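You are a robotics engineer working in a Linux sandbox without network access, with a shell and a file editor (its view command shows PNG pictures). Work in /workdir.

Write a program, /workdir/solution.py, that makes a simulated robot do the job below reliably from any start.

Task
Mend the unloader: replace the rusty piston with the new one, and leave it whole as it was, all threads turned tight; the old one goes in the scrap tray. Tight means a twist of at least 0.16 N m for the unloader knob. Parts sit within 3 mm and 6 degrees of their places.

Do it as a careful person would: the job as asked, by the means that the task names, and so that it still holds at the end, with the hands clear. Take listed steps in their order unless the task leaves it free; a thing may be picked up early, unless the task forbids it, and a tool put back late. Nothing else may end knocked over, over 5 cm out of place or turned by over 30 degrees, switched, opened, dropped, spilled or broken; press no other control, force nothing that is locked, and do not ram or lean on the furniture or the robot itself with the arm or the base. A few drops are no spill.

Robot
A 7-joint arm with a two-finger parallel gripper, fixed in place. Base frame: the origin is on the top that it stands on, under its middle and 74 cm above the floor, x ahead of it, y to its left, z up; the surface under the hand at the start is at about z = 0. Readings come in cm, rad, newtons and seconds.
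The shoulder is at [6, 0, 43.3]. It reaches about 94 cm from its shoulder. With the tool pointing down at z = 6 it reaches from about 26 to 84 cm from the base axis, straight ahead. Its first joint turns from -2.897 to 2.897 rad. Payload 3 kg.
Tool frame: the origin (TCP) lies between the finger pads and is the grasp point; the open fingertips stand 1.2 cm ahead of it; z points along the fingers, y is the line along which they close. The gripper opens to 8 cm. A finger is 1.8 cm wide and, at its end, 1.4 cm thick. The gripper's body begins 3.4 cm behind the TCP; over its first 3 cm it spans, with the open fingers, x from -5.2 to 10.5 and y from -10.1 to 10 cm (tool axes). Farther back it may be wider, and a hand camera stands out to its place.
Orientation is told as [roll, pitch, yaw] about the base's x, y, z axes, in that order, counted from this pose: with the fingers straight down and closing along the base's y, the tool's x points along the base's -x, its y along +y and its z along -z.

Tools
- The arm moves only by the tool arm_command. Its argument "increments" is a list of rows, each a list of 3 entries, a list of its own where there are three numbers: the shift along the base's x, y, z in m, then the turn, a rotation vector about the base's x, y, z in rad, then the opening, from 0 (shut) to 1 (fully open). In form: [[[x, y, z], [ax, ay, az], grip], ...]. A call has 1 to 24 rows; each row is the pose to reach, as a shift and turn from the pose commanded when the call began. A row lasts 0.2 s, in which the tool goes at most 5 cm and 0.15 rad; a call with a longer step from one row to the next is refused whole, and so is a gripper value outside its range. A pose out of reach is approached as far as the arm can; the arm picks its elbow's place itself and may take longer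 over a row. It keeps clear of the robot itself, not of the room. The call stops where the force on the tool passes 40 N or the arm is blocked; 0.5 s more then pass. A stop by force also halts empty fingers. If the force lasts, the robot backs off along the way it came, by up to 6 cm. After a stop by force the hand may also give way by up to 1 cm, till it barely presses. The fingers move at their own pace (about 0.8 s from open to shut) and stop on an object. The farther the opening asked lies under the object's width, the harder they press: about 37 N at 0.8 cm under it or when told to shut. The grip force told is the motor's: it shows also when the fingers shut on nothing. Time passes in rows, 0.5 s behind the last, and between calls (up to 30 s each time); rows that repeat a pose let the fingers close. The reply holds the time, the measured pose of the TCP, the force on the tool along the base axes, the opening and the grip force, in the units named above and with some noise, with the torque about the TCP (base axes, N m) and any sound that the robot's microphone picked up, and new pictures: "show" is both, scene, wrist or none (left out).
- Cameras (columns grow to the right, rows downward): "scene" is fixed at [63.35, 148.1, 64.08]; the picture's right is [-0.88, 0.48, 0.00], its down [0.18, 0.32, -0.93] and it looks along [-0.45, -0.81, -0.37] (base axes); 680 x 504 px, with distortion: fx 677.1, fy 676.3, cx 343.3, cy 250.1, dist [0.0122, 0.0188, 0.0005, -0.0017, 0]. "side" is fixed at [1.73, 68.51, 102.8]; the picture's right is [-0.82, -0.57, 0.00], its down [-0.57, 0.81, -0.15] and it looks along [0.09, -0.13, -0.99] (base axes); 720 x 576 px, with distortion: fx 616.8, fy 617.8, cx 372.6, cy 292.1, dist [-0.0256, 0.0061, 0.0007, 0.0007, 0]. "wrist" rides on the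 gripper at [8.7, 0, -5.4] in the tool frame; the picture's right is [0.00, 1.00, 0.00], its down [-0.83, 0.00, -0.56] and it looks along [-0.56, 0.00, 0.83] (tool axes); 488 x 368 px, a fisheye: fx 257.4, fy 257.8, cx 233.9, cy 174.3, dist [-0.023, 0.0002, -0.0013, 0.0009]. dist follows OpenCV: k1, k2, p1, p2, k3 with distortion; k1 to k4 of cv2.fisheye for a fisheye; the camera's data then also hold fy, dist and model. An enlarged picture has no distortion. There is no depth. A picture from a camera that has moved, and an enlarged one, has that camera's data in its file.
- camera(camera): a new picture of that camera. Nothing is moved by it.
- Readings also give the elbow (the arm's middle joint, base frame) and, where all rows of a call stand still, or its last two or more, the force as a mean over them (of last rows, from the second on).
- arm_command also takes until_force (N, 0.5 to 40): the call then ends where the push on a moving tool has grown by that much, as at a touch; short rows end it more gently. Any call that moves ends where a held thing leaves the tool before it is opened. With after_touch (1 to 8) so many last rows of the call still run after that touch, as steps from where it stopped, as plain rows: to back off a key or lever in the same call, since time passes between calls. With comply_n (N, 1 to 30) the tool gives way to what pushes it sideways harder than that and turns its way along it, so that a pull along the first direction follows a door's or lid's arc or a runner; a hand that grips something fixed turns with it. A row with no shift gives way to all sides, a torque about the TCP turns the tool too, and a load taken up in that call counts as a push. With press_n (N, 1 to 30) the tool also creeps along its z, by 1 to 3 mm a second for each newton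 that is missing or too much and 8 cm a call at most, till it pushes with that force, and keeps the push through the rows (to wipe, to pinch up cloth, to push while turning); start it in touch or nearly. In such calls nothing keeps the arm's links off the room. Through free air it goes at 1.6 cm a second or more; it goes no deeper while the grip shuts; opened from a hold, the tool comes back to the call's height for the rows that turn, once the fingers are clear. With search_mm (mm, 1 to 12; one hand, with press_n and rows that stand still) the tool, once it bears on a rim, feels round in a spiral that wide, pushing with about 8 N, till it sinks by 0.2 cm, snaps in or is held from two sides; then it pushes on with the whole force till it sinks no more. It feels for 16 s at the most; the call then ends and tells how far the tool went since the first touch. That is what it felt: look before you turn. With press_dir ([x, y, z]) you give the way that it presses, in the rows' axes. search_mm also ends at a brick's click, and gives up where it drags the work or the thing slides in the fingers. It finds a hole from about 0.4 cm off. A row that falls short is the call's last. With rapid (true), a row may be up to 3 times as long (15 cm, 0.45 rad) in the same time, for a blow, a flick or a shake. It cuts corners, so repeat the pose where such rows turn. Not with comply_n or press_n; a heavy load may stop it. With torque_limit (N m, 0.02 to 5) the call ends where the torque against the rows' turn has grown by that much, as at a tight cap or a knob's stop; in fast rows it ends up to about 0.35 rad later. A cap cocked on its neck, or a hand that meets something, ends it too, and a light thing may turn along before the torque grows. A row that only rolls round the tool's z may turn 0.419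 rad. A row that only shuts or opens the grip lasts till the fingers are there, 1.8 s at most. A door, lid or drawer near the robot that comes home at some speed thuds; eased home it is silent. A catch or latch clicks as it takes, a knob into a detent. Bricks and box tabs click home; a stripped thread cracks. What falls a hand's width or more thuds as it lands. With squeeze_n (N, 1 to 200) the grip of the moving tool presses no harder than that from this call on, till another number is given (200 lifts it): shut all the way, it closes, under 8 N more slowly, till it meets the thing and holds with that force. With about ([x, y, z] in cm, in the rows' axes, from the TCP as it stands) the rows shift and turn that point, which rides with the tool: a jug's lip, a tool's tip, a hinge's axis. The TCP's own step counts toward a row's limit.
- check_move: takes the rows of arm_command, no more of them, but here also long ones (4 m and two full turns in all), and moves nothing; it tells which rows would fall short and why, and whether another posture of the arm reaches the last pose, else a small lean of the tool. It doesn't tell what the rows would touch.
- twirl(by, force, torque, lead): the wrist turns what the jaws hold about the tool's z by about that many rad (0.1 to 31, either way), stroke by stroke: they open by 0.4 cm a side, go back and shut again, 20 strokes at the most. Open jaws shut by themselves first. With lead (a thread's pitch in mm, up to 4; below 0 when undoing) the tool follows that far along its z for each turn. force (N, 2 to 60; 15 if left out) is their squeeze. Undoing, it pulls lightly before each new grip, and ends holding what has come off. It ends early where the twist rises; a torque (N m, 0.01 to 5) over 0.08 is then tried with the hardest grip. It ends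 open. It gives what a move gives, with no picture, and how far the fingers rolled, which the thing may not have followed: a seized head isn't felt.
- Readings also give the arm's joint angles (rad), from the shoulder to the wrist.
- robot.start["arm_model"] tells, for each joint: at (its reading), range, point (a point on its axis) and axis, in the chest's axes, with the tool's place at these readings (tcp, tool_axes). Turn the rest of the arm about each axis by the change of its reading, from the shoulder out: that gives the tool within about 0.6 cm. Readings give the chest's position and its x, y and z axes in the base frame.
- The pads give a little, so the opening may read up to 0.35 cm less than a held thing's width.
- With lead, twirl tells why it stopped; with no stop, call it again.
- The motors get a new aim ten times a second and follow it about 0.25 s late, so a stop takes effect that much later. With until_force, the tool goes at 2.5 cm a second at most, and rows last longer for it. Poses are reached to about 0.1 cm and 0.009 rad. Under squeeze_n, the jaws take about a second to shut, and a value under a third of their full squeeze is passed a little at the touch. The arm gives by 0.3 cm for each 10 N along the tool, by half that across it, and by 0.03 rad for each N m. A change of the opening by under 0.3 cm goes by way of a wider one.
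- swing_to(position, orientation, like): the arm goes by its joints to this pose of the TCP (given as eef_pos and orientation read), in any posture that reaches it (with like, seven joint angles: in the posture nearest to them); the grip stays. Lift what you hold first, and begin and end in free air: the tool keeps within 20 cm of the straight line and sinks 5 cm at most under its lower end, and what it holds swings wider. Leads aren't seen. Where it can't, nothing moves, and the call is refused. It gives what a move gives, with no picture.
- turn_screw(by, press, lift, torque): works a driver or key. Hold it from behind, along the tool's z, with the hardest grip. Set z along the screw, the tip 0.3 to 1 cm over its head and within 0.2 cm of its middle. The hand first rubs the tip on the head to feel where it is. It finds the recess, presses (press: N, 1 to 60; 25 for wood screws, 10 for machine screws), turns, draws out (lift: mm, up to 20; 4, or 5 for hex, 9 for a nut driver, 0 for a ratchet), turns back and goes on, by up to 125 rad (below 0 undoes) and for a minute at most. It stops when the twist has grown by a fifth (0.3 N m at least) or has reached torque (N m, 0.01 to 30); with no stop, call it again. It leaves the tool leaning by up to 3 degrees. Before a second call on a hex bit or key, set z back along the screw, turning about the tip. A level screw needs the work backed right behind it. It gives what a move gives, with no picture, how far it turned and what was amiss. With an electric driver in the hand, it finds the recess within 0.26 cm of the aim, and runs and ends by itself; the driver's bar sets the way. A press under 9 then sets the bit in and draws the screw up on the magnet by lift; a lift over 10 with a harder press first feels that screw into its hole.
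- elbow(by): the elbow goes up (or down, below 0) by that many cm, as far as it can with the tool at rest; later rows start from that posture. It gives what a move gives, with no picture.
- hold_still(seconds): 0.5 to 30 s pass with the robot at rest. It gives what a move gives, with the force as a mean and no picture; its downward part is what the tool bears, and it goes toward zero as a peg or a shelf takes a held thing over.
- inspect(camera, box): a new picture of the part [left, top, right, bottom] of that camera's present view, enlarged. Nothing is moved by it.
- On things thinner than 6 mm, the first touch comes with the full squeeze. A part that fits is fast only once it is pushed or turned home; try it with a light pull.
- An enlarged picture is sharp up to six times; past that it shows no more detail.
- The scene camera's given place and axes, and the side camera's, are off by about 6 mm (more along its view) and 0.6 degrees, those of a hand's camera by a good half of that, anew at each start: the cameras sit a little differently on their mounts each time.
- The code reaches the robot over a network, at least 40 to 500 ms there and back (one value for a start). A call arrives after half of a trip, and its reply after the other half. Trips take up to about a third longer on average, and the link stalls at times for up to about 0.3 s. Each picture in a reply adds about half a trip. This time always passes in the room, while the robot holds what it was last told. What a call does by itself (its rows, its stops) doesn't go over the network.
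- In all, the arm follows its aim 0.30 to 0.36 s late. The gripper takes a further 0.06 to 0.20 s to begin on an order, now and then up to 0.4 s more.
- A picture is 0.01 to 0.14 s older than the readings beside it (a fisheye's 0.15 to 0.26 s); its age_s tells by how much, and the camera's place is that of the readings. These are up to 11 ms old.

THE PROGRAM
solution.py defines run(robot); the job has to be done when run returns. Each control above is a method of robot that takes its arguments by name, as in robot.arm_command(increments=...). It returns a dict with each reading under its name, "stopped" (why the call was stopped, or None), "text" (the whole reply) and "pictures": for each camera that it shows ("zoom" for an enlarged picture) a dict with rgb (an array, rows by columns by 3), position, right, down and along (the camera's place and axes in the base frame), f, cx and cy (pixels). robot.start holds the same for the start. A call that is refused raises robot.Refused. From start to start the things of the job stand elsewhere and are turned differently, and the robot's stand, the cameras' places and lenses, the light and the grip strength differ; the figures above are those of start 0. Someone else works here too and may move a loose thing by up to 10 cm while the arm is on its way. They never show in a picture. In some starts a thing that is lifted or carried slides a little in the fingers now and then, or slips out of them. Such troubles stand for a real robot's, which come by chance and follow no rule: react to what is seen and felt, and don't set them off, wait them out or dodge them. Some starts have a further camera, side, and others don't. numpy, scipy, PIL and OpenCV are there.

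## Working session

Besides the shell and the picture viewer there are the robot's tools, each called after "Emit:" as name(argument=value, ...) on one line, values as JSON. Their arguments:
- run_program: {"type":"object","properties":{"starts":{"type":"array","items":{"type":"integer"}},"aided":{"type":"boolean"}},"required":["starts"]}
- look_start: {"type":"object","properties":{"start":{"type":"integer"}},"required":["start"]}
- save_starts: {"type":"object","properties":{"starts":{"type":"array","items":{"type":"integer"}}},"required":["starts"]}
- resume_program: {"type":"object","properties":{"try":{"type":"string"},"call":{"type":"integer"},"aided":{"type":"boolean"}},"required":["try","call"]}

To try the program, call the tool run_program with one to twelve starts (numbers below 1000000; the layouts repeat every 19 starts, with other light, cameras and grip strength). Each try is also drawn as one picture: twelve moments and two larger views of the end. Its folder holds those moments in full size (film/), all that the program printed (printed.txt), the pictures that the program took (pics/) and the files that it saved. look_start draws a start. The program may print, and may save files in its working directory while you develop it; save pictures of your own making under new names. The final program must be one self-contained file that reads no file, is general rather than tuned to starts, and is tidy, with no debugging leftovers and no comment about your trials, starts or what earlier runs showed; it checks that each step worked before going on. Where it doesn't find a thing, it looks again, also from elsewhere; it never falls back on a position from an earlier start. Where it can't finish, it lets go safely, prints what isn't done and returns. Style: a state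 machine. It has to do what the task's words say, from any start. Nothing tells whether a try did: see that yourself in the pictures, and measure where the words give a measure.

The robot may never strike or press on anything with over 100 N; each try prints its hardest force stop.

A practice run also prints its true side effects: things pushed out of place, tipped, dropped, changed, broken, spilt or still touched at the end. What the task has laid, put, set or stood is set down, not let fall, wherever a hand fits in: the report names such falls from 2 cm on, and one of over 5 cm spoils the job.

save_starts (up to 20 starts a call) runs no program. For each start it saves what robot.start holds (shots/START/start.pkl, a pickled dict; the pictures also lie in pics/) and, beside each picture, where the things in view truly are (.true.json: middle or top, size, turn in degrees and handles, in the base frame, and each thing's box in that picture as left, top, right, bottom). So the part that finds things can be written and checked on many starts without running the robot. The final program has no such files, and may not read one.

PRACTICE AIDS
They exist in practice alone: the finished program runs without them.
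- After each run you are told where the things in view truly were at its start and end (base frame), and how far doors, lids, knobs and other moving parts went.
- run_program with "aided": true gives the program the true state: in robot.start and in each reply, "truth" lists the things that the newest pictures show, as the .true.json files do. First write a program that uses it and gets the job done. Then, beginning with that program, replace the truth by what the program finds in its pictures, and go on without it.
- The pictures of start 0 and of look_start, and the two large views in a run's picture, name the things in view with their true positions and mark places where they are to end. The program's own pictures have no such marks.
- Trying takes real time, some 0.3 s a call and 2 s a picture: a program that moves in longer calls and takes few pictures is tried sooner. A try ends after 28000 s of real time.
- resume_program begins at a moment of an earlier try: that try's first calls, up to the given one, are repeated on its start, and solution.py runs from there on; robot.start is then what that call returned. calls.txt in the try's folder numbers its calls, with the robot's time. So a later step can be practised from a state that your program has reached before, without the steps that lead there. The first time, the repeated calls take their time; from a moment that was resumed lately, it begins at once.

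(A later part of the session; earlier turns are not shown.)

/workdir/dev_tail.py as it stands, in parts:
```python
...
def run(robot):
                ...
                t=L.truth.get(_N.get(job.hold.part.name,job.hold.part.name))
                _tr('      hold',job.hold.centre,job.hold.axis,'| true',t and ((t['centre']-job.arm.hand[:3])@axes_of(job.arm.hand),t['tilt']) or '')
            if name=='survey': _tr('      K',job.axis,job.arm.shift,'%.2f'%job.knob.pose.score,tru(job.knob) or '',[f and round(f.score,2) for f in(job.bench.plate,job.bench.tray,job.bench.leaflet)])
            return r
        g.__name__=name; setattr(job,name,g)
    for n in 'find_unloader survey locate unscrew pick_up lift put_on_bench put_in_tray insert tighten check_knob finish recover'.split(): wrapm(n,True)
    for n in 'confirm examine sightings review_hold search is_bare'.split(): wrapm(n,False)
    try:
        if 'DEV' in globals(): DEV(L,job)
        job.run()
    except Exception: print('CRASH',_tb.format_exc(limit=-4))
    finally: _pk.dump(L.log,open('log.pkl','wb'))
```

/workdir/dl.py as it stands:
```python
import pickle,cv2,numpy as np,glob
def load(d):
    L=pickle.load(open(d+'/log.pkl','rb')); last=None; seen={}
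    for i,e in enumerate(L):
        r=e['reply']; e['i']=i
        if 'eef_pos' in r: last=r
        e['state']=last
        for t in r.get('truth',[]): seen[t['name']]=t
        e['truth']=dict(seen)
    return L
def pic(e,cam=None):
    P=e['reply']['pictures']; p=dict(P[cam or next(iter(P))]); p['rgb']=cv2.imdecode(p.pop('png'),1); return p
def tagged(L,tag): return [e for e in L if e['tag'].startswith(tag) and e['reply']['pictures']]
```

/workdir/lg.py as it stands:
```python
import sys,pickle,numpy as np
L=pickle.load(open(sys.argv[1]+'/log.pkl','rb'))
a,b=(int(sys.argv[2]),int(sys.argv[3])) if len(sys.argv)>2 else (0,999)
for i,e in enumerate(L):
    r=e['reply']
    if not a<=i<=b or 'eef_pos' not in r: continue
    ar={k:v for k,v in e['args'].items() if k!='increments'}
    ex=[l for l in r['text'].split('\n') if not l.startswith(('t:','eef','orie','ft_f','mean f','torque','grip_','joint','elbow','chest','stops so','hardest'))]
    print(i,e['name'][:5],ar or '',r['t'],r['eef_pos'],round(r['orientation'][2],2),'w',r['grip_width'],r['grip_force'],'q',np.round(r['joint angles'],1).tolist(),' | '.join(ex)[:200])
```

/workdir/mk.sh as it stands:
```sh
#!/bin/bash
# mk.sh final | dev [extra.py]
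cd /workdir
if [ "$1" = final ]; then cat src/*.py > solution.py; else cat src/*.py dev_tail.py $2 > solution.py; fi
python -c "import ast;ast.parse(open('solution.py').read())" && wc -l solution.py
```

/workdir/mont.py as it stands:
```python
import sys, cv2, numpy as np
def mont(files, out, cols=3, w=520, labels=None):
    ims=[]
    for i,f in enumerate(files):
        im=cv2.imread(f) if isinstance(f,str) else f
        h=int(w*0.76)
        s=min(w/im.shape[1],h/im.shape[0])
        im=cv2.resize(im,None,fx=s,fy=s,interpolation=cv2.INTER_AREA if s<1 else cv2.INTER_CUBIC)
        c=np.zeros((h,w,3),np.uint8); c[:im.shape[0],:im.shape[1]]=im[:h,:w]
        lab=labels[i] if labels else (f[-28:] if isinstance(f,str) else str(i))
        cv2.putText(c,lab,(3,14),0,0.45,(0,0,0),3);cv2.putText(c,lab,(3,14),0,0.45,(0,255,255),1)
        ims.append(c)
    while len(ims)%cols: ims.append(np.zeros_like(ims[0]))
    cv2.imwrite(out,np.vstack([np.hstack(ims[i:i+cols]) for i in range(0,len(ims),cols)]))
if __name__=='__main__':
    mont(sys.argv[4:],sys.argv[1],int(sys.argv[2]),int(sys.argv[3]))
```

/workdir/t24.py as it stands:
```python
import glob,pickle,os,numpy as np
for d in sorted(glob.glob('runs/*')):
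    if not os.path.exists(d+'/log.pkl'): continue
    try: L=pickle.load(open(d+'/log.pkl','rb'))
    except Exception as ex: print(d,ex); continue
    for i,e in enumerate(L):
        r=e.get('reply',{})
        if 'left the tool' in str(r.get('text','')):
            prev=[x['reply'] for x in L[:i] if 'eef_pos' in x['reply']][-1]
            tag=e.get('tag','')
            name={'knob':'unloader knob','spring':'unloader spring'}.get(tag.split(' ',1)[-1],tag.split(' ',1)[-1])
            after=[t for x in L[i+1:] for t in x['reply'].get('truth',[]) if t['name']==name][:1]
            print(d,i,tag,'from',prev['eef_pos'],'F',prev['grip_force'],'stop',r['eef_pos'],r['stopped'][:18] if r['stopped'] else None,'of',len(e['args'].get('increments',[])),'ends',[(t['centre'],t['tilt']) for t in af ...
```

Emit:
run_program(starts=[0,9,10,11,13,14,15,16,17,18,6,27], aided=true)

```text
start 0: the program ran to its end; ended at 630 s after 371 calls; force stops 0; side effects: ul worn was dropped, not set down; picture: runs/019_start0/film.png
truly, at the start (base frame, cm): new piston middle [4.2, 58.8, 2.5], turned -85.0 degrees; unloader knob middle [13.5, 50.2, 9.7], turned -135.0 degrees; scrap top [3.2, 37.1, 0.4], turned -138.0 degrees; unloader leaflet middle [40.2, 25.8, 13.3], turned -135.0 degrees; scrap tray middle [3.2, 37.1, 1.6], turned -138.0 degrees; manifold nut middle [35.4, 65.3, 1.0], turned 90.0 degrees; manifold nut middle [31.1, 69.9, 1.0], turned 65.0 degrees
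truly, at the end (base frame, cm): new piston middle [4.2, 58.8, 2.5], turned -85.0 degrees; unloader spring middle [17.4, 64.1, 1.4], turned -96.0 degrees; unloader knob middle [21.5, 40.1, 2.9], turned -15.0 degrees; rusty piston middle [11.8, 42.0, 0.9], turned 28.0 degrees; scrap top [3.1, 37.0, 0.4], turned -138.0 degrees; scrap tray middle [3.1, 37.0, 1.6], turned -138.0 degrees; unloader leaflet middle [40.2, 25.8, 13.3], turned -135.0 degrees; manifold nut middle [35.4, 65.3, 1.0], turned 90.0 degrees; manifold nut middle [31.1, 69.9, 1.0], turned 65.0 degrees; water seal middle [39.3, 69.2, 0.5], turned 50.0 degrees; seal housing middle [35.1, 73.9, 0.6], turned 50.0 degrees
hort: stopped in row 6: the force on the tool changed by as much as was asked; the commanded pose now lies on the row's line, as far along as the tool got
pick_up: a move stopped short: stopped in row 6: the force on the tool changed by as much as was asked; the commanded pose now lies on the row's line, as far along as the tool got
pick_up: a move stopped short: stopped in row 6: the force on the tool changed by as much as was asked; the commanded pose now lies on the row's line, as far along as the tool got
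pick_up: a move stopped short: stopped in row 7: the force on the tool changed by as much as was asked; the commanded pose now lies on the row's line, as far along as the tool got
pick_up: a move stopped short: stopped in row 6: the force on the tool changed by as much as was asked; the commanded pose now lies on the row's line, as far along as the tool got
pick_up: a move stopped short: stopped in row 6: the force on the tool changed by as much as was asked; the commanded pose now lies on the row's line, as far along as the tool got
pick_up: a move stopped short: stopped in row 6: the force on the tool changed by as much as was asked; the commanded pose now lies on the row's line, as far along as the tool got
pick_up: a move stopped short: stopped in row 6: the force on the tool changed by as much as was asked; the commanded pose now lies on the row's line, as far along as the tool got
pick_up: a move stopped short: stopped in row 6: the force on the tool changed by as much as was asked; the commanded pose now lies on the row's line, as far along as the tool got
pick_up: a move stopped short: stopped in row 6: the force on the tool changed by as much as was asked; the commanded pose now lies on the row's line, as far along as the tool got
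pick_up: a move stopped short: stopped in row 6: the force on the tool changed by as much as was asked; the commanded pose now lies on the row's line, as far along as the tool got
pick_up: a move stopped short: stopped in row 6: the force on the tool changed by as much as was asked; the commanded pose now lies on the row's line, as far along as the tool got
pick_up: a move stopped short: stopped in row 6: the force on the tool changed by as much as was asked; the commanded pose now lies on the row's line, as far along as the tool got
stopped, as the rusty piston would not go to the tray; not done: rusty piston to the tray, new piston to the unloader, spring to the unloader, knob to the unloader, tightening the knob

start 9: the program ran to its end; ended at 734 s after 473 calls; force stops 0; side effects: none; picture: runs/019_start9/film.png
truly, at the start (base frame, cm): new piston middle [71.0, 21.1, 2.5], turned -148.0 degrees; unloader knob middle [60.0, 11.0, 9.7], turned 180.0 degrees; scrap top [43.5, 9.0, 0.4], turned 177.0 degrees; unloader leaflet middle [50.1, -24.4, 13.3], turned -174.0 degrees; scrap tray middle [43.5, 9.0, 1.6], turned 177.0 degrees
truly, at the end (base frame, cm): new piston middle [60.0, 11.0, 7.9], turned -149.0 degrees; unloader knob middle [60.0, 11.0, 9.7], turned 21.0 degrees; rusty piston middle [42.9, 8.9, 2.9], turned -123.0 degrees; scrap top [43.5, 9.0, 0.4], turned 177.0 degrees; scrap tray middle [43.5, 9.0, 1.6], turned 177.0 degrees; manifold nut middle [86.4, 12.5, 1.0], turned 20.0 degrees; manifold nut middle [86.2, 6.2, 1.0], turned 45.0 degrees; unloader leaflet middle [50.1, -24.4, 13.3], turned -174.0 degrees; seal housing middle [92.1, 12.5, 0.6], turned 5.0 degrees; water seal middle [91.7, 6.2,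 0.5], turned 5.0 degrees; pump manifold middle [96.0, -2.5, 2.6], turned -177.0 degrees; water seal middle [97.5, 6.2, 0.5], turned 48.0 degrees; seal housing middle [97.9, 12.5, 0.6], turned 48.0 degrees
the knob has slid by 0.3 cm and 0.18 rad in the fingers
the knob took a twist of 0.39 N m

start 10: the program ran to its end; ended at 773 s after 462 calls; force stops 0; side effects: ul worn was dropped, not set down; picture: runs/019_start10/film.png
truly, at the start (base frame, cm): new piston middle [38.7, -22.5, 2.5], turned 93.0 degrees; unloader knob middle [53.7, -16.9, 9.7], turned 135.0 degrees; scrap top [55.4, -31.7, 0.4], turned -61.0 degrees; unloader leaflet middle [28.8, -35.0, 13.3], turned 129.0 degrees; scrap tray middle [55.4, -31.7, 1.6], turned -61.0 degrees
truly, at the end (base frame, cm): new piston middle [69.4, -14.8, 0.9], turned 153.0 degrees; unloader spring middle [43.6, -6.9, 1.4], turned 132.0 degrees; unloader knob middle [61.6, -6.9, 2.9], turned -75.0 degrees; rusty piston middle [53.8, -29.2, 1.3], turned 157.0 degrees; scrap top [55.4, -31.7, 0.4], turned -61.0 degrees; manifold nut middle [73.5, -34.5, 1.0], turned -25.0 degrees; scrap tray middle [55.4, -31.7, 1.6], turned -61.0 degrees; manifold nut middle [68.9, -38.9, 1.0], turned 0.0 degrees; seal housing middle [77.5, -38.6, 0.6], turned -40.0 degrees; water seal middle [72.8, -42.8, 0.5], turned -40.0 degrees; seal housing middle [81.6, -42.7, 0.6], turned 3.0 degrees; water seal middle [76.9, -46.9, 0.5], turned 3.0 degrees; pump manifold middle [69.7, -51.9, 2.6], turned 138.0 degrees; seal housing middle [85.7, -46.8, 0.6], turned -28.0 degrees; water seal middle [81.0, -51.0, 0.5], turned -28.0 degrees
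pick_up: the new piston is not between the fingers
pick_up: the new piston is not between the fingers
pick_up: the new piston is not between the fingers
pick_up: the new piston is not between the fingers
pick_up: the new piston is not between the fingers
pick_up: the new piston is not between the fingers
pick_up: the new piston is not between the fingers
pick_up: the new piston is not between the fingers
pick_up: the new piston is not between the fingers
pick_up: the new piston is not between the fingers
pick_up: the new piston is not between the fingers
pick_up: the new piston is not between the fingers
stopped, as the new piston would not go to the unloader; not done: new piston to the unloader, spring to the unloader, knob to the unloader, tightening the knob

start 11: the program ran to its end; ended at 635 s after 376 calls; force stops 0; side effects: none; picture: runs/019_start11/film.png
truly, at the start (base frame, cm): new piston middle [50.1, 34.0, 2.5], turned -75.0 degrees; unloader knob middle [60.0, 21.0, 9.7], turned 180.0 degrees; scrap top [43.5, 19.0, 0.4], turned 177.0 degrees; scrap tray middle [43.5, 19.0, 1.6], turned 177.0 degrees; unloader leaflet middle [57.8, -14.0, 13.3], turned 177.0 degrees
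truly, at the end (base frame, cm): new piston middle [50.1, 34.0, 2.5], turned -75.0 degrees; unloader spring middle [60.0, 6.9, 1.4], turned 179.0 degrees; unloader knob middle [61.9, 33.0, 2.9], turned -47.0 degrees; rusty piston middle [52.9, 16.1, 0.9], turned -17.0 degrees; scrap top [43.4, 19.0, 0.4], turned 177.0 degrees; scrap tray middle [43.4, 19.0, 1.6], turned 177.0 degrees; unloader leaflet middle [57.8, -14.0, 13.3], turned 177.0 degrees; manifold nut middle [86.2, 16.2, 1.0], turned 45.0 degrees; manifold nut middle [86.4, 22.5, 1.0], turned 20.0 degrees; water seal middle [91.7, 16.2, 0.5], turned 5.0 degrees
hort: stopped in row 6: the force on the tool changed by as much as was asked; the commanded pose now lies on the row's line, as far along as the tool got
pick_up: a move stopped short: stopped in row 6: the force on the tool changed by as much as was asked; the commanded pose now lies on the row's line, as far along as the tool got
pick_up: a move stopped short: stopped in row 6: the force on the tool changed by as much as was asked; the commanded pose now lies on the row's line, as far along as the tool got
pick_up: a move stopped short: stopped in row 7: the force on the tool changed by as much as was asked; the commanded pose now lies on the row's line, as far along as the tool got
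pick_up: a move stopped short: stopped in row 7: the force on the tool changed by as much as was asked; the commanded pose now lies on the row's line, as far along as the tool got
pick_up: a move stopped short: stopped in row 6: the force on the tool changed by as much as was asked; the commanded pose now lies on the row's line, as far along as the tool got
pick_up: a move stopped short: stopped in row 7: the force on the tool changed by as much as was asked; the commanded pose now lies on the row's line, as far along as the tool got
pick_up: a move stopped short: stopped in row 6: the force on the tool changed by as much as was asked; the commanded pose now lies on the row's line, as far along as the tool got
pick_up: a move stopped short: stopped in row 7: the force on the tool changed by as much as was asked; the commanded pose now lies on the row's line, as far along as the tool got
pick_up: a move stopped short: stopped in row 6: the force on the tool changed by as much as was asked; the commanded pose now lies on the row's line, as far along as the tool got
pick_up: a move stopped short: stopped in row 7: the force on the tool changed by as much as was asked; the commanded pose now lies on the row's line, as far along as the tool got
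pick_up: a move stopped short: stopped in row 6: the force on the tool changed by as much as was asked; the commanded pose now lies on the row's line, as far along as the tool got
pick_up: a move stopped short: stopped in row 6: the force on the tool changed by as much as was asked; the commanded pose now lies on the row's line, as far along as the tool got
stopped, as the rusty piston would not go to the tray; not done: rusty piston to the tray, new piston to the unloader, spring to the unloader, knob to the unloader, tightening the knob

start 13: the program ran to its end; ended at 814 s after 441 calls; force stops 1, the hardest at 40 N; side effects: none; picture: runs/019_start13/film.png
truly, at the start (base frame, cm): new piston middle [10.7, -53.4, 2.5], turned -109.0 degrees; unloader knob middle [26.0, -50.0, 9.7], turned 90.0 degrees; scrap top [24.0, -33.5, 0.4], turned 87.0 degrees; scrap tray middle [24.0, -33.5, 1.6], turned 87.0 degrees
truly, at the end (base frame, cm): new piston middle [20.2, -50.6, 1.2], turned -70.0 degrees; unloader spring middle [34.0, -62.0, 1.4], turned 147.0 degrees; unloader knob middle [37.9, -50.2, 2.9], turned -139.0 degrees; rusty piston middle [24.6, -33.6, 1.3], turned -32.0 degrees; scrap top [24.0, -33.2, 0.4], turned 87.0 degrees; scrap tray middle [24.0, -33.2, 1.6], turned 87.0 degrees; unloader leaflet middle [-7.1, -56.5, 13.3], turned 100.0 degrees; manifold nut middle [21.2, -76.2, 1.0], turned -45.0 degrees; manifold nut middle [27.5, -76.4, 1.0], turned -70.0 degrees; water seal middle [21.2, -81.7, 0.5], turned -85.0 degrees; seal housing middle [27.5, -82.1, 0.6], turned -85.0 degrees; pump manifold middle [12.5, -86.0, 2.6], turned 93.0 degrees; water seal middle [21.2, -87.5, 0.5], turned -42.0 degrees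; seal housing middle [27.5, -87.9, 0.6], turned -42.0 degrees
pick_up: a move stopped short: stopped in row 11: the force on the tool changed by as much as was asked; the commanded pose now lies on the row's line, as far along as the tool got
pick_up: a move stopped short: stopped in row 11: the force on the tool changed by as much as was asked; the commanded pose now lies on the row's line, as far along as the tool got
pick_up: a move stopped short: stopped in row 11: the force on the tool changed by as much as was asked; the commanded pose now lies on the row's line, as far along as the tool got
pick_up: a move stopped short: stopped in row 11: the force on the tool changed by as much as was asked; the commanded pose now lies on the row's line, as far along as the tool got
pick_up: a move stopped short: stopped in row 11: the force on the tool changed by as much as was asked; the commanded pose now lies on the row's line, as far along as the tool got
pick_up: a move stopped short: stopped in row 11: the force on the tool changed by as much as was asked; the commanded pose now lies on the row's line, as far along as the tool got
pick_up: a move stopped short: stopped in row 11: the force on the tool changed by as much as was asked; the commanded pose now lies on the row's line, as far along as the tool got
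pick_up: a move stopped short: stopped in row 11: the force on the tool passed its limit at 40 N (the readings are from after the stop); the commanded pose is now the measured one
pick_up: a move stopped short: stopped in row 11: the force on the tool changed by as much as was asked; the commanded pose now lies on the row's line, as far along as the tool got
pick_up: a move stopped short: stopped in row 11: the force on the tool changed by as much as was asked; the commanded pose now lies on the row's line, as far along as the tool got
pick_up: a move stopped short: stopped in row 11: the force on the tool changed by as much as was asked; the commanded pose now lies on the row's line, as far along as the tool got
pick_up: a move stopped short: stopped in row 11: the force on the tool changed by as much as was asked; the commanded pose now lies on the row's line, as far along as the tool got
stopped, as the new piston would not go to the unloader; not done: new piston to the unloader, spring to the unloader, knob to the unloader, tightening the knob

start 14: the program ran to its end; ended at 381 s after 258 calls; force stops 0; side effects: ul worn was dropped, not set down; picture: runs/019_start14/film.png
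truly, at the start (base frame, cm): new piston middle [61.9, -28.4, 2.5], turned 49.0 degrees; unloader knob middle [46.7, -24.0, 9.7], turned 135.0 degrees; scrap top [33.6, -13.8, 0.4], turned 132.0 degrees; unloader leaflet middle [32.2, -38.3, 13.3], turned 136.0 degrees; scrap tray middle [33.6, -13.8, 1.6], turned 132.0 degrees; manifold nut middle [61.8, -45.9, 1.0], turned 0.0 degrees; manifold nut middle [66.4, -41.6, 1.0], turned -25.0 degrees; water seal middle [65.7, -49.8, 0.5], turned -40.0 degrees
truly, at the end (base frame, cm): new piston middle [61.9, -28.4, 2.5], turned 49.0 degrees; unloader spring middle [66.7, -18.2, 1.4], turned 149.0 degrees; unloader knob middle [54.7, -14.1, 2.9], turned -75.0 degrees; rusty piston middle [38.7, -19.1, 2.2], turned 67.0 degrees; scrap top [32.7, -12.8, 0.4], turned 132.0 degrees; scrap tray middle [32.7, -12.8, 1.6], turned 132.0 degrees; unloader leaflet middle [32.2, -38.4, 13.3], turned 136.0 degrees; manifold nut middle [61.8, -45.9, 1.0], turned 0.0 degrees; manifold nut middle [66.4, -41.6, 1.0], turned -25.0 degrees
pick_up: a move stopped short: stopped in row 11: the force on the tool changed by as much as was asked; the commanded pose now lies on the row's line, as far along as the tool got
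locate: no free way there
locate: no free way there
locate: no free way there
locate: no free way there
locate: no free way there
locate: no free way there
locate: no free way there
locate: no free way there
locate: no free way there
locate: no free way there
locate: no free way there
locate: no free way there
stopped, as the rusty piston would not go to the tray; not done: rusty piston to the tray, new piston to the unloader, spring to the unloader, knob to the unloader, tightening the knob

start 15: the program ran to its end; ended at 915 s after 546 calls; force stops 0; side effects: none; picture: runs/019_start15/film.png
truly, at the start (base frame, cm): new piston middle [47.9, -37.1, 2.5], turned -71.0 degrees; unloader knob middle [43.1, -27.6, 9.7], turned 135.0 degrees; scrap top [30.1, -17.3, 0.4], turned 132.0 degrees; unloader leaflet middle [24.4, -50.6, 13.3], turned 142.0 degrees; scrap tray middle [30.1, -17.3, 1.6], turned 132.0 degrees; manifold nut middle [58.3, -49.5, 1.0], turned 0.0 degrees; manifold nut middle [62.9, -45.2, 1.0], turned -25.0 degrees; water seal middle [62.2, -53.4, 0.5], turned -40.0 degrees
truly, at the end (base frame, cm): new piston middle [43.1, -27.6, 7.9], turned 31.0 degrees; unloader knob middle [43.1, -27.6, 9.7], turned -6.0 degrees; rusty piston middle [29.9, -17.3, 2.9], turned 68.0 degrees; scrap top [30.1, -17.3, 0.4], turned 132.0 degrees; scrap tray middle [30.1, -17.3, 1.6], turned 132.0 degrees; unloader leaflet middle [24.4, -50.6, 13.3], turned 142.0 degrees; manifold nut middle [63.2, -44.4, 1.0], turned -25.0 degrees; manifold nut middle [58.3, -49.5, 1.0], turned 0.0 degrees; seal housing middle [66.9, -49.2, 0.6], turned -40.0 degrees; water seal middle [62.2, -53.4, 0.5], turned -40.0 degrees; pump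 manifold middle [59.1, -62.6, 2.6], turned 138.0 degrees; water seal middle [66.3, -57.5, 0.5], turned 3.0 degrees; seal housing middle [71.0, -53.3, 0.6], turned 3.0 degrees
pick_up: a move stopped short: stopped in row 11: the force on the tool changed by as much as was asked; the commanded pose now lies on the row's line, as far along as the tool got
pick_up: a move stopped short: stopped in row 11: the force on the tool changed by as much as was asked; the commanded pose now lies on the row's line, as far along as the tool got
pick_up: a move stopped short: stopped in row 11: the force on the tool changed by as much as was asked; the commanded pose now lies on the row's line, as far along as the tool got
the knob took a twist of 0.39 N m

start 16: the program ran to its end; ended at 379 s after 278 calls; force stops 0; side effects: none; picture: runs/019_start16/film.png
truly, at the start (base frame, cm): new piston middle [50.0, -14.4, 2.5], turned -82.0 degrees; unloader knob middle [43.1, -20.5, 9.7], turned 135.0 degrees; scrap top [30.1, -10.3, 0.4], turned 132.0 degrees; unloader leaflet middle [18.6, -34.2, 13.3], turned 152.0 degrees; scrap tray middle [30.1, -10.3, 1.6], turned 132.0 degrees
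truly, at the end (base frame, cm): new piston middle [50.0, -14.4, 2.5], turned -82.0 degrees; unloader spring middle [47.6, -50.8, 1.0], turned -162.0 degrees; unloader knob middle [57.1, -24.5, 2.9], turned -56.0 degrees; rusty piston middle [43.1, -20.5, 7.9], turned 135.0 degrees; scrap top [30.1, -10.3, 0.4], turned 132.0 degrees; pump manifold middle [59.0, -55.5, 2.6], turned 138.0 degrees; manifold nut middle [58.3, -42.4, 1.0], turned 0.0 degrees; water seal middle [62.2, -46.3, 0.5], turned -40.0 degrees; water seal middle [66.3, -50.4, 0.5], turned 3.0 degrees; manifold nut middle [62.9, -38.1, 1.0], turned -25.0 degrees; seal housing middle [66.9, -42.1, 0.6], turned -40.0 degrees; water seal middle [70.4, -54.5, 0.5], turned -28.0 degrees; seal housing middle [71.0, -46.2, 0.6], turned 3.0 degrees; seal housing middle [75.1, -50.3, 0.6], turned -28.0 degrees; unloader leaflet middle [18.6, -34.2, 13.3], turned 152.0 degrees; pump leaflet middle [60.2, -88.3, 13.3], turned 135.0 degrees
locate: no free way there
locate: no free way there
locate: no free way there
locate: no free way there
locate: no free way there
locate: no free way there
locate: no free way there
locate: no free way there
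locate: no free way there
locate: no free way there
locate: no free way there
locate: no free way there
locate: no free way there
stopped, as the spring would not go to the bench; not done: spring to the bench, rusty piston to the tray, new piston to the unloader, spring to the unloader, knob to the unloader, tightening the knob

start 17: the program ran to its end; ended at 689 s after 444 calls; force stops 0; side effects: none; picture: runs/019_start17/film.png
truly, at the start (base frame, cm): new piston middle [52.4, -11.1, 2.5], turned -158.0 degrees; unloader knob middle [57.3, -20.5, 9.7], turned 135.0 degrees; scrap top [63.9, -31.5, 0.4], turned -158.0 degrees
truly, at the end (base frame, cm): new piston middle [57.3, -20.5, 7.9], turned -157.0 degrees; unloader knob middle [57.3, -20.5, 9.7], turned -96.0 degrees; rusty piston middle [61.4, -27.7, 2.3], turned 142.0 degrees; scrap top [65.2, -33.6, 0.4], turned -157.0 degrees; scrap tray middle [65.2, -33.6, 1.6], turned -157.0 degrees; unloader leaflet middle [37.8, -42.2, 13.3], turned 138.0 degrees; manifold nut middle [77.0, -38.1, 1.0], turned -25.0 degrees; manifold nut middle [72.4, -42.4, 1.0], turned 0.0 degrees; seal housing middle [81.1, -42.1, 0.6], turned -40.0 degrees; water seal middle [76.3, -46.3, 0.5], turned -40.0 degrees; pump manifold middle [73.2, -55.5, 2.6], turned 138.0 degrees; seal housing middle [85.2, -46.2, 0.6], turned 3.0 degrees; water seal middle [80.4, -50.4, 0.5], turned 3.0 degrees
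pick_up: the rusty piston is not between the fingers
the knob took a twist of 0.41 N m

start 18: the program ran to its end; ended at 585 s after 347 calls; force stops 0; side effects: none; picture: runs/019_start18/film.png
truly, at the start (base frame, cm): new piston middle [47.1, 35.2, 2.5], turned 135.0 degrees; unloader knob middle [48.8, 43.1, 9.7], turned -135.0 degrees; scrap top [38.5, 30.0, 0.4], turned -138.0 degrees; scrap tray middle [38.5, 30.0, 1.6], turned -138.0 degrees
truly, at the end (base frame, cm): new piston middle [48.8, 43.1, 7.9], turned 135.0 degrees; unloader knob middle [48.8, 43.1, 9.7], turned 25.0 degrees; rusty piston middle [41.2, 33.6, 2.9], turned -138.0 degrees; scrap top [38.7, 30.2, 0.4], turned -138.0 degrees; scrap tray middle [38.7, 30.2, 1.6], turned -138.0 degrees; unloader leaflet middle [64.5, 16.4, 13.3], turned -150.0 degrees; manifold nut middle [66.4, 62.8, 1.0], turned 65.0 degrees; manifold nut middle [70.7, 58.3, 1.0], turned 90.0 degrees; seal housing middle [70.4, 66.9, 0.6], turned 50.0 degrees; water seal middle [74.6, 62.1, 0.5], turned 50.0 degrees; pump manifold middle [83.8, 59.0, 2.6], turned -132.0 degrees; water seal middle [78.7, 66.2, 0.5], turned 93.0 degrees; seal housing middle [74.5, 71.0, 0.6], turned 93.0 degrees
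the knob took a twist of 0.47 N m

start 6: the program ran to its end; ended at 609 s after 401 calls; force stops 0; side effects: none; picture: runs/019_start6/film.png
truly, at the start (base frame, cm): new piston middle [57.0, -27.6, 2.5], turned 100.0 degrees; unloader knob middle [53.7, -16.9, 9.7], turned 135.0 degrees; scrap top [40.7, -6.7, 0.4], turned 132.0 degrees; scrap tray middle [40.7, -6.7, 1.6], turned 132.0 degrees
truly, at the end (base frame, cm): new piston middle [53.8, -16.9, 7.9], turned 149.0 degrees; unloader knob middle [53.7, -16.9, 9.7], turned -65.0 degrees; rusty piston middle [42.9, -8.2, 2.9], turned 69.0 degrees; scrap top [40.7, -6.7, 0.4], turned 132.0 degrees; unloader leaflet middle [33.2, -29.8, 13.3], turned 150.0 degrees; scrap tray middle [40.7, -6.7, 1.6], turned 132.0 degrees; manifold nut middle [73.5, -34.5, 1.0], turned -25.0 degrees; manifold nut middle [68.9, -38.9, 1.0], turned 0.0 degrees; seal housing middle [77.5, -38.6, 0.6], turned -40.0 degrees; water seal middle [72.8, -42.8, 0.5], turned -40.0 degrees; pump manifold middle [69.7, -51.9, 2.6], turned 138.0 degrees; water seal middle [76.9, -46.9, 0.5], turned 3.0 degrees; seal housing middle [81.6, -42.7, 0.6], turned 3.0 degrees
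the spring has slid by 0.0 cm and 2.00 rad in the fingers
the knob took a twist of 0.39 N m

start 27: the program ran to its end; ended at 755 s after 434 calls; force stops 0; side effects: ul worn was dropped, not set down; picture: runs/019_start27/film.png
truly, at the start (base frame, cm): new piston middle [75.2, 21.6, 2.5], turned 90.0 degrees; unloader knob middle [60.0, 11.0, 9.7], turned 180.0 degrees; scrap top [43.5, 9.0, 0.4], turned 177.0 degrees; scrap tray middle [43.5, 9.0, 1.6], turned 177.0 degrees; unloader leaflet middle [46.6, -20.8, 13.3], turned -170.0 degrees
truly, at the end (base frame, cm): new piston middle [75.2, 21.6, 2.5], turned 90.0 degrees; unloader spring middle [72.0, 1.1, 1.4], turned 170.0 degrees; unloader knob middle [58.8, 25.1, 2.9], turned 27.0 degrees; rusty piston middle [51.6, 9.6, 0.9], turned -16.0 degrees; scrap top [43.6, 9.1, 0.4], turned 177.0 degrees; scrap tray middle [43.6, 9.1, 1.6], turned 177.0 degrees; unloader leaflet middle [46.6, -20.9, 13.3], turned -170.0 degrees; manifold nut middle [86.2, 6.2, 1.0], turned 45.0 degrees; manifold nut middle [86.4, 12.5, 1.0], turned 20.0 degrees
d in row 11: the force on the tool changed by as much as was asked; the commanded pose now lies on the row's line, as far along as the tool got
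pick_up: a move stopped short: stopped in row 8: the force on the tool changed by as much as was asked; the commanded pose now lies on the row's line, as far along as the tool got
pick_up: a move stopped short: stopped in row 11: the force on the tool changed by as much as was asked; the commanded pose now lies on the row's line, as far along as the tool got
pick_up: a move stopped short: stopped in row 11: the force on the tool changed by as much as was asked; the commanded pose now lies on the row's line, as far along as the tool got
pick_up: a move stopped short: stopped in row 11: the force on the tool changed by as much as was asked; the commanded pose now lies on the row's line, as far along as the tool got
pick_up: a move stopped short: stopped in row 11: the force on the tool changed by as much as was asked; the commanded pose now lies on the row's line, as far along as the tool got
pick_up: a move stopped short: stopped in row 11: the force on the tool changed by as much as was asked; the commanded pose now lies on the row's line, as far along as the tool got
pick_up: a move stopped short: stopped in row 11: the force on the tool changed by as much as was asked; the commanded pose now lies on the row's line, as far along as the tool got
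pick_up: a move stopped short: stopped in row 11: the force on the tool changed by as much as was asked; the commanded pose now lies on the row's line, as far along as the tool got
pick_up: a move stopped short: stopped in row 11: the force on the tool changed by as much as was asked; the commanded pose now lies on the row's line, as far along as the tool got
pick_up: a move stopped short: stopped in row 11: the force on the tool changed by as much as was asked; the commanded pose now lies on the row's line, as far along as the tool got
pick_up: a move stopped short: stopped in row 11: the force on the tool changed by as much as was asked; the commanded pose now lies on the row's line, as far along as the tool got
pick_up: a move stopped short: stopped in row 11: the force on the tool changed by as much as was asked; the commanded pose now lies on the row's line, as far along as the tool got
stopped, as the rusty piston would not go to the tray; not done: rusty piston to the tray, new piston to the unloader, spring to the unloader, knob to the unloader, tightening the knob
```

```bash
cd /workdir && for s in 0 11 27 13 14 16 10 17 15; do echo "== $s"; grep -v "sightings\|confirm False\|locate\|recover" runs/019_start$s/trace.txt | sed -n '/INJECT\|left the/,$p' | cut -c1-150 | head -14; done
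```

```text
== 0
>> INJECT put_in_tray rusty piston at [ 9.42 44.98 13.76] row 3 of 14
>> put_in_tray: the part left the fingers
      183 examine True [11.75 41.91  0.87] ax[ 0.47 -0.88  0.  ] s0.70 | true [11.8, 42.0, 0.9] tilt 90 yaw 28.0
[184 t258] pick_up rusty piston
>> pick_up: a move stopped short: stopped in row 6: the force on the tool changed by as much as was asked; the commanded pose now lies on the row's li
      198 examine True [11.76 41.92  0.88] ax[ 0.47 -0.88 -0.  ] s0.70 | true [11.8, 42.0, 0.9] tilt 90 yaw 28.0
[199 t286] pick_up rusty piston
>> pick_up: a move stopped short: stopped in row 6: the force on the tool changed by as much as was asked; the commanded pose now lies on the row's li
      213 examine True [11.76 41.92  0.87] ax[ 0.47 -0.88  0.  ] s0.70 | true [11.8, 42.0, 0.9] tilt 90 yaw 28.0
[214 t315] pick_up rusty piston
>> pick_up: a move stopped short: stopped in row 6: the force on the tool changed by as much as was asked; the commanded pose now lies on the row's li
      228 examine True [11.76 41.92  0.88] ax[ 0.47 -0.88 -0.  ] s0.66 | true [11.8, 42.0, 0.9] tilt 90 yaw 28.0
[229 t344] pick_up rusty piston
>> pick_up: a move stopped short: stopped in row 7: the force on the tool changed by as much as was asked; the commanded pose now lies on the row's li
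== 11
>> INJECT put_in_tray rusty piston at [52.63 20.11 13.67] row 3 of 13
>> put_in_tray: the part left the fingers
      188 examine True [52.89 16.04  0.89] ax[-0.3  -0.95  0.  ] s0.68 | true [52.9, 16.1, 0.9] tilt 90 yaw -17.0
[189 t268] pick_up rusty piston
>> pick_up: a move stopped short: stopped in row 6: the force on the tool changed by as much as was asked; the commanded pose now lies on the row's li
      203 examine True [52.89 16.01  0.9 ] ax[-0.3  -0.95  0.  ] s0.69 | true [52.9, 16.1, 0.9] tilt 90 yaw -17.0
[204 t297] pick_up rusty piston
>> pick_up: a move stopped short: stopped in row 6: the force on the tool changed by as much as was asked; the commanded pose now lies on the row's li
      218 examine True [52.88 16.05  0.84] ax[-0.3  -0.95 -0.  ] s0.69 | true [52.9, 16.1, 0.9] tilt 90 yaw -17.0
[219 t326] pick_up rusty piston
>> pick_up: a move stopped short: stopped in row 6: the force on the tool changed by as much as was asked; the commanded pose now lies on the row's li
      233 examine True [52.88 16.04  0.85] ax[-0.31 -0.95 -0.  ] s0.68 | true [52.9, 16.1, 0.9] tilt 90 yaw -17.0
[234 t354] pick_up rusty piston
>> pick_up: a move stopped short: stopped in row 7: the force on the tool changed by as much as was asked; the commanded pose now lies on the row's li
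== 27
>> INJECT put_on_bench knob at [59.05  5.01 18.1 ] row 5 of 17
>> put_on_bench: the part left the fingers
      133 examine True [47.69  0.48  2.06] ax[ 0.85  0.52 -0.  ] s0.64 | true [47.7, 0.5, 2.0] tilt 90 yaw -58.0
[134 t208] pick_up knob
>> pick_up: the fingers closed to 4.35 cm, not to 5.8
      154 examine True [44.28 -1.5   2.15] ax[0.85 0.52 0.01] s0.68 | true [44.3, -1.5, 2.1] tilt 90 yaw -58.0
[155 t241] pick_up knob
>> pick_up: the fingers closed to 4.42 cm, not to 5.8
      173 examine True [41.33 -3.24  2.13] ax[ 0.85  0.52 -0.  ] s0.67 | true [41.3, -3.3, 2.1] tilt 90 yaw -59.0
[174 t274] pick_up knob
[182 t288] lift knob
      hold [0.55 0.   1.12] [-0.85  0.01 -0.53] | true (array([0.47, 0.02, 1.3 ]), 90)
[184 t290] put_on_bench knob
      hold [0.55 0.   1.12] [-0.85  0.01 -0.53] | true (array([ 0.58, -0.02,  1.3 ]), 15)
== 13
>> INJECT put_in_tray rusty piston at [ 25.65 -46.36  13.76] row 1 of 13
>> put_in_tray: the part left the fingers
      173 examine True [ 19.76 -46.25   0.92] ax[0.49 0.87 0.  ] s0.62 | true [19.8, -46.2, 0.9] tilt 90 yaw -29.0
[174 t267] pick_up rusty piston
[181 t283] lift rusty piston
      hold [0.13 0.   0.6 ] [-0.  1.  0.] | true (array([ 0.12, -0.  ,  0.6 ]), 90)
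[183 t285] put_in_tray rusty piston
      hold [0.13 0.   0.6 ] [-0.  1.  0.] | true (array([ 0.13, -0.02,  0.58]), 90)
      199 examine True [ 24.55 -33.6    1.29] ax[0.53 0.85 0.01] s0.55 | true [24.6, -33.6, 1.3] tilt 90 yaw -32.0
>> the rusty piston is at the tray
      201 confirm True [ 10.7  -53.41   2.5 ] ax[0. 0. 1.] s0.64 | true [10.7, -53.4, 2.5] tilt 0 yaw -109.0
[202 t313] pick_up new piston
[208 t322] lift new piston
      hold [-0.02  0.    1.45] [ 0. -0. -1.] | true (array([-0.03,  0.01,  1.48]), 0)
== 14
>> INJECT put_in_tray rusty piston at [ 45.24 -22.92  13.7 ] row 0 of 13
>> put_in_tray: the part left the fingers
      178 examine True [ 38.73 -19.09   2.22] ax[-0.53  0.56  0.64] s0.62 | true [38.7, -19.1, 2.2] tilt 51 yaw 67.0
[179 t273] pick_up rusty piston
>> pick_up: a move stopped short: stopped in row 11: the force on the tool changed by as much as was asked; the commanded pose now lies on the row's l
>> stopped, as the rusty piston would not go to the tray; not done: rusty piston to the tray, new piston to the unloader, spring to the unloader, knob
== 16
>> INJECT put_on_bench spring at [ 45.57 -25.29  14.1 ] row 1 of 9
>> put_on_bench: the part left the fingers
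>> stopped, as the spring would not go to the bench; not done: spring to the bench, rusty piston to the tray, new piston to the unloader, spring to th
== 10
>> INJECT put_in_tray rusty piston at [ 54.95 -27.84  13.65] row 8 of 16
>> put_in_tray: the part left the fingers
      194 examine True [ 53.77 -29.13   1.26] ax[-0.39 -0.92 -0.  ] s0.58 | true [53.8, -29.2, 1.3] tilt 90 yaw 157.0
>> the rusty piston is at the tray
      196 confirm True [ 38.59 -22.48   2.5 ] ax[0. 0. 1.] s0.60 | true [38.7, -22.5, 2.5] tilt 0 yaw 93.0
[197 t291] pick_up new piston
[203 t300] lift new piston
      hold [-0.    0.    1.49] [ 0.  0. -1.] | true (array([ 0.05, -0.03,  1.43]), 1)
[205 t302] insert new piston
>> INJECT insert new piston at [ 40.48 -21.78  14.19] row 3 of 13
>> insert: the part left the fingers
      220 examine True [ 36.02 -20.78   0.86] ax[-0.86  0.5   0.01] s0.72 | true [36.1, -20.8, 0.9] tilt 90 yaw 60.0
[221 t334] pick_up new piston
[228 t347] lift new piston
== 17
>> INJECT put_in_tray rusty piston at [ 59.42 -24.23  13.73] row 1 of 10
>> put_in_tray: the part left the fingers
      214 examine True [ 61.29 -27.5    1.95] ax[-0.28  0.71 -0.65] s0.38 | true [61.4, -27.7, 2.3] tilt 47 yaw 142.0
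[215 t315] pick_up rusty piston
>> pick_up: the rusty piston is not between the fingers
      235 examine True [ 61.48 -28.18   2.74] ax[ 0.23 -0.66  0.71] s0.39 | true [61.4, -27.7, 2.3] tilt 47 yaw 142.0
>> the rusty piston is at the tray
      237 confirm True [ 52.36 -11.14   2.5 ] ax[0. 0. 1.] s0.57 | true [52.4, -11.1, 2.5] tilt 0 yaw -158.0
[238 t355] pick_up new piston
[246 t367] lift new piston
      hold [0.   0.   1.45] [ 0. -0. -1.] | true (array([0.04, 0.05, 1.44]), 0)
[248 t369] insert new piston
      hold [0.   0.   1.45] [ 0. -0. -1.] | true (array([-0.  ,  0.06,  1.42]), 0)
      258 confirm True [ 57.26 -20.54   7.86] ax[0. 0. 1.] s0.66 | true [57.3, -20.5, 7.9] tilt 0 yaw -157.0
== 15
>> INJECT insert new piston at [ 44.96 -31.37  14.15] row 5 of 10
>> insert: the part left the fingers
      207 examine True [ 59.62 -46.17   0.9 ] ax[0.55 0.84 0.01] s0.71 | true [59.7, -46.2, 0.9] tilt 90 yaw -33.0
[208 t328] pick_up new piston
>> pick_up: a move stopped short: stopped in row 11: the force on the tool changed by as much as was asked; the commanded pose now lies on the row's l
      223 examine True [ 59.6  -46.18   0.88] ax[ 0.55  0.84 -0.  ] s0.73 | true [59.7, -46.2, 0.9] tilt 90 yaw -33.0
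[224 t364] pick_up new piston
>> pick_up: a move stopped short: stopped in row 11: the force on the tool changed by as much as was asked; the commanded pose now lies on the row's l
      238 examine True [ 59.6  -46.2    0.91] ax[ 0.55  0.84 -0.01] s0.72 | true [59.7, -46.2, 0.9] tilt 90 yaw -33.0
[239 t396] pick_up new piston
>> pick_up: a move stopped short: stopped in row 11: the force on the tool changed by as much as was asked; the commanded pose now lies on the row's l
      253 examine True [ 59.6  -46.19   0.96] ax[ 0.55  0.84 -0.01] s0.71 | true [59.7, -46.2, 0.9] tilt 90 yaw -33.0
[254 t428] pick_up new piston
[260 t441] lift new piston
```

```bash
cd /workdir && cat > t34.py <<'E'
from dv import *
ims=[];lab=[]
for d,i in [(0,183),(11,188),(27,None),(13,None),(14,178),(15,207),(10,None),(17,214),(16,None)]:
    d='runs/019_start%d'%d; L=load(d)
    es=[e for e in L if e['name']=='camera' and e['tag'].startswith('sightings')]
    e=es[-1] if i is None else [e for e in es if e['i']<i][-1]
    ims.append(pic(e)['rgb'][...,::-1].copy()); lab.append(d[5:]+' %d'%e['i'])
    es=[e for e in L if e['name']=='inspect' and e['tag'].startswith(('examine','sight')) and e['i']>e['i']-1]
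    e=es[-1] if i is None else L[i]
    ims.append(pic(e)['rgb'][...,::-1].copy()); lab.append(d[5:]+' %d'%e['i'])
mont(ims,'v/m.png',6,330,lab)
E
python t34.py; for s in 0 11 27 13 14 15; do python lg.py runs/019_start$s 0 999 | grep "until_force': 6" | grep stopped | head -3 | cut -c1-130; done; grep -n "examine\|not between" runs/019_start10/trace.txt | sed -n 3,8p | cut -c1-170;  sed -n '/INJECT/,$p' runs/019_start16/trace.txt | head -12 | cut -c1-200
```

```text
186 arm_c {'until_force': 6} 268.0 [11.61, 42.01, 5.04] -2.64 w 7.19 0.2 q [1.7, 0.6, -0.2, 2.4, -2.0, 0.4, -0.1] stopped in row 6
201 arm_c {'until_force': 6} 296.8 [11.86, 41.85, 5.07] -2.65 w 7.19 0.1 q [1.8, 0.7, -0.3, 2.4, -1.9, 0.4, -0.1] stopped in row 6
216 arm_c {'until_force': 6} 325.7 [11.73, 41.9, 5.04] -2.65 w 7.2 0.5 q [1.8, 0.7, -0.3, 2.4, -1.9, 0.3, -0.1] stopped in row 6: 
191 arm_c {'until_force': 6} 277.8 [52.84, 16.12, 4.98] 2.83 w 7.2 0.1 q [0.6, 0.7, -0.3, 2.1, -2.2, 0.2, -0.2] stopped in row 6: 
206 arm_c {'until_force': 6} 306.3 [52.91, 15.94, 4.89] 2.84 w 7.17 0.1 q [1.2, 1.0, -0.7, 2.4, -0.2, -0.4, -1.8] stopped in row 6
221 arm_c {'until_force': 6} 335.1 [52.84, 16.06, 4.95] 2.83 w 7.2 0.1 q [1.1, 1.0, -0.6, 2.4, 0.1, -0.4, -2.1] stopped in row 6: 
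240 arm_c {'until_force': 6} 388.6 [51.29, 8.54, 2.08] 1.29 w 4.0 0.2 q [-0.1, 0.8, 0.2, 2.4, -0.0, -0.1, -1.2] stopped in row 11:
257 arm_c {'until_force': 6} 418.9 [51.43, 8.4, 4.22] 1.28 w 3.98 0.0 q [-0.3, 0.8, 0.3, 2.4, -0.7, 0.0, -0.6] stopped in row 8: t
272 arm_c {'until_force': 6} 447.2 [51.23, 8.54, 2.06] 1.29 w 3.95 0.1 q [-0.3, 0.8, 0.3, 2.3, -1.1, 0.1, -0.3] stopped in row 11:
259 arm_c {'until_force': 6} 409.0 [21.21, -50.22, 2.33] -2.72 w 4.0 0.0 q [-1.3, 0.9, -0.1, 2.0, 1.0, 0.7, 0.5] stopped in row 11
275 arm_c {'until_force': 6} 444.5 [21.26, -50.15, 2.35] -2.73 w 3.99 0.1 q [-1.5, 0.9, 0.1, 2.0, 0.8, 0.6, 0.6] stopped in row 11
291 arm_c {'until_force': 6} 480.0 [21.26, -50.15, 2.32] -2.72 w 3.97 0.0 q [-1.7, 0.9, 0.3, 2.0, 0.6, 0.6, 0.7] stopped in row 11
181 arm_c {'until_force': 6} 283.4 [38.82, -19.07, 3.71] 0.76 w 7.19 0.0 q [-1.2, 0.8, 0.5, 2.6, 0.2, -0.2, -1.8] stopped in row 1
211 arm_c {'until_force': 6} 341.9 [60.32, -45.27, 2.14] 0.98 w 4.03 0.0 q [-0.3, 1.3, -0.4, 1.2, -0.5, 0.8, -1.0] stopped in row 
226 arm_c {'until_force': 6} 373.9 [60.29, -45.19, 2.01] 0.99 w 4.0 0.1 q [-0.3, 1.3, -0.4, 1.2, -0.4, 0.8, -1.1] stopped in row 1
241 arm_c {'until_force': 6} 406.3 [60.17, -45.03, 1.89] 0.99 w 4.03 0.0 q [-0.1, 1.4, -0.6, 1.3, -0.2, 0.8, -1.2] stopped in row 
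68:      245 examine True [ 69.36 -14.76   0.87] ax[-0.45 -0.89  0.01] s0.69 | true [69.4, -14.8, 0.9] tilt 90 yaw 153.0
70:>> pick_up: the new piston is not between the fingers
76:      264 examine True [ 69.35 -14.79   0.93] ax[-0.46 -0.89  0.02] s0.67 | true [69.4, -14.8, 0.9] tilt 90 yaw 153.0
78:>> pick_up: the new piston is not between the fingers
84:      282 examine True [ 69.35 -14.77   0.87] ax[-0.46 -0.89  0.03] s0.65 | true [69.4, -14.8, 0.9] tilt 90 yaw 153.0
86:>> pick_up: the new piston is not between the fingers
>> INJECT put_on_bench spring at [ 45.57 -25.29  14.1 ] row 1 of 9
>> put_on_bench: the part left the fingers
[165 t225] recover spring
[168 t232] locate spring
      172 sightings ['[ 74.32 -50.41   1.  ] ax[0.33 0.94 0.  ] s0.44', '[ 66.23 -41.99   1.4 ] ax[0. 0. 1.] s0.43', '[ 69.94 -45.92   1.4 ] ax[0. 0. 1.] s0.42']
      175 sightings ['[ 47.47 -50.83   1.  ] ax[-0.3   0.95  0.  ] s0.75']
      175 confirm False [ 47.47 -50.83   1.  ] ax[-0.3   0.95  0.  ] s0.75 | true [47.6, -50.8, 1.0] tilt 90 yaw -162.0
>> locate: no free way there
[178 t241] recover spring
[181 t248] locate spring
      180 confirm False [ 47.47 -50.83   1.  ] ax[-0.3   0.95  0.  ] s0.75 | true [47.6, -50.8, 1.0] tilt 90 yaw -162.0
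      183 sightings ['[ 47.57 -50.8    1.  ] ax[ 0.31 -0.95  0.  ] s0.75']
```

View /workdir/v/m.png

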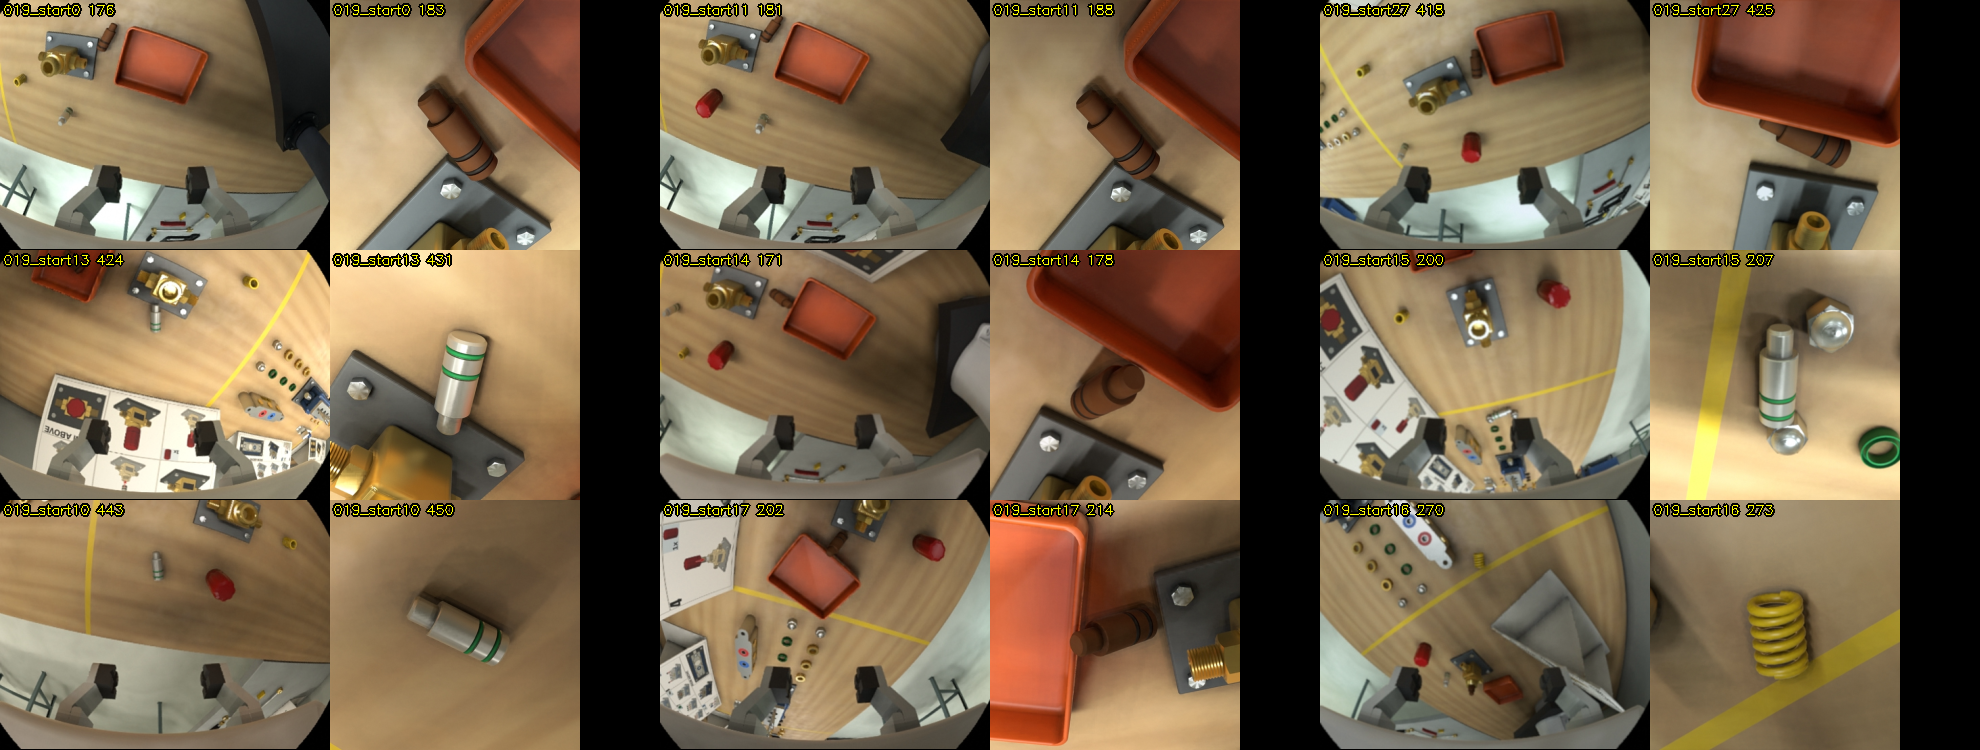

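```bash
cd /workdir && python t24.py | grep 019; sed -i "s/if 'DEV' in globals(): DEV(L,job)/if 'DEV' in globals() and robot.start.get('truth'): DEV(L,job)/" dev_tail.py && grep -n "DEV" dev_tail.py && ./mk.sh final
```

```text
runs/019_start15 398 insert knob from [50.91, -17.37, 6.31] F 28.2 stop [49.26, -19.38, 18.72] stopped in row 8:  of 12 ends [([51.8, -17.3, 2.9], 0)]
runs/019_start17 279 insert spring from [49.11, -24.83, 3.98] F 29.2 stop [56.29, -20.84, 14.44] stopped in row 10: of 10 ends [([53.0, -28.1, 1.4], 180)]
runs/019_start6 224 put_on_bench spring from [72.73, -18.9, 5.32] F 27.7 stop [70.04, -17.14, 8.64] stopped in row 7:  of 7 ends [([68.8, -16.4, 1.0], 90)]
runs/019_start9 226 insert knob from [59.93, -0.82, 6.24] F 27.2 stop [59.94, 2.85, 18.46] stopped in row 8:  of 11 ends [([53.3, 0.7, 2.1], 90)]
50:        if 'DEV' in globals() and robot.start.get('truth'): DEV(L,job)
1589 solution.py
```

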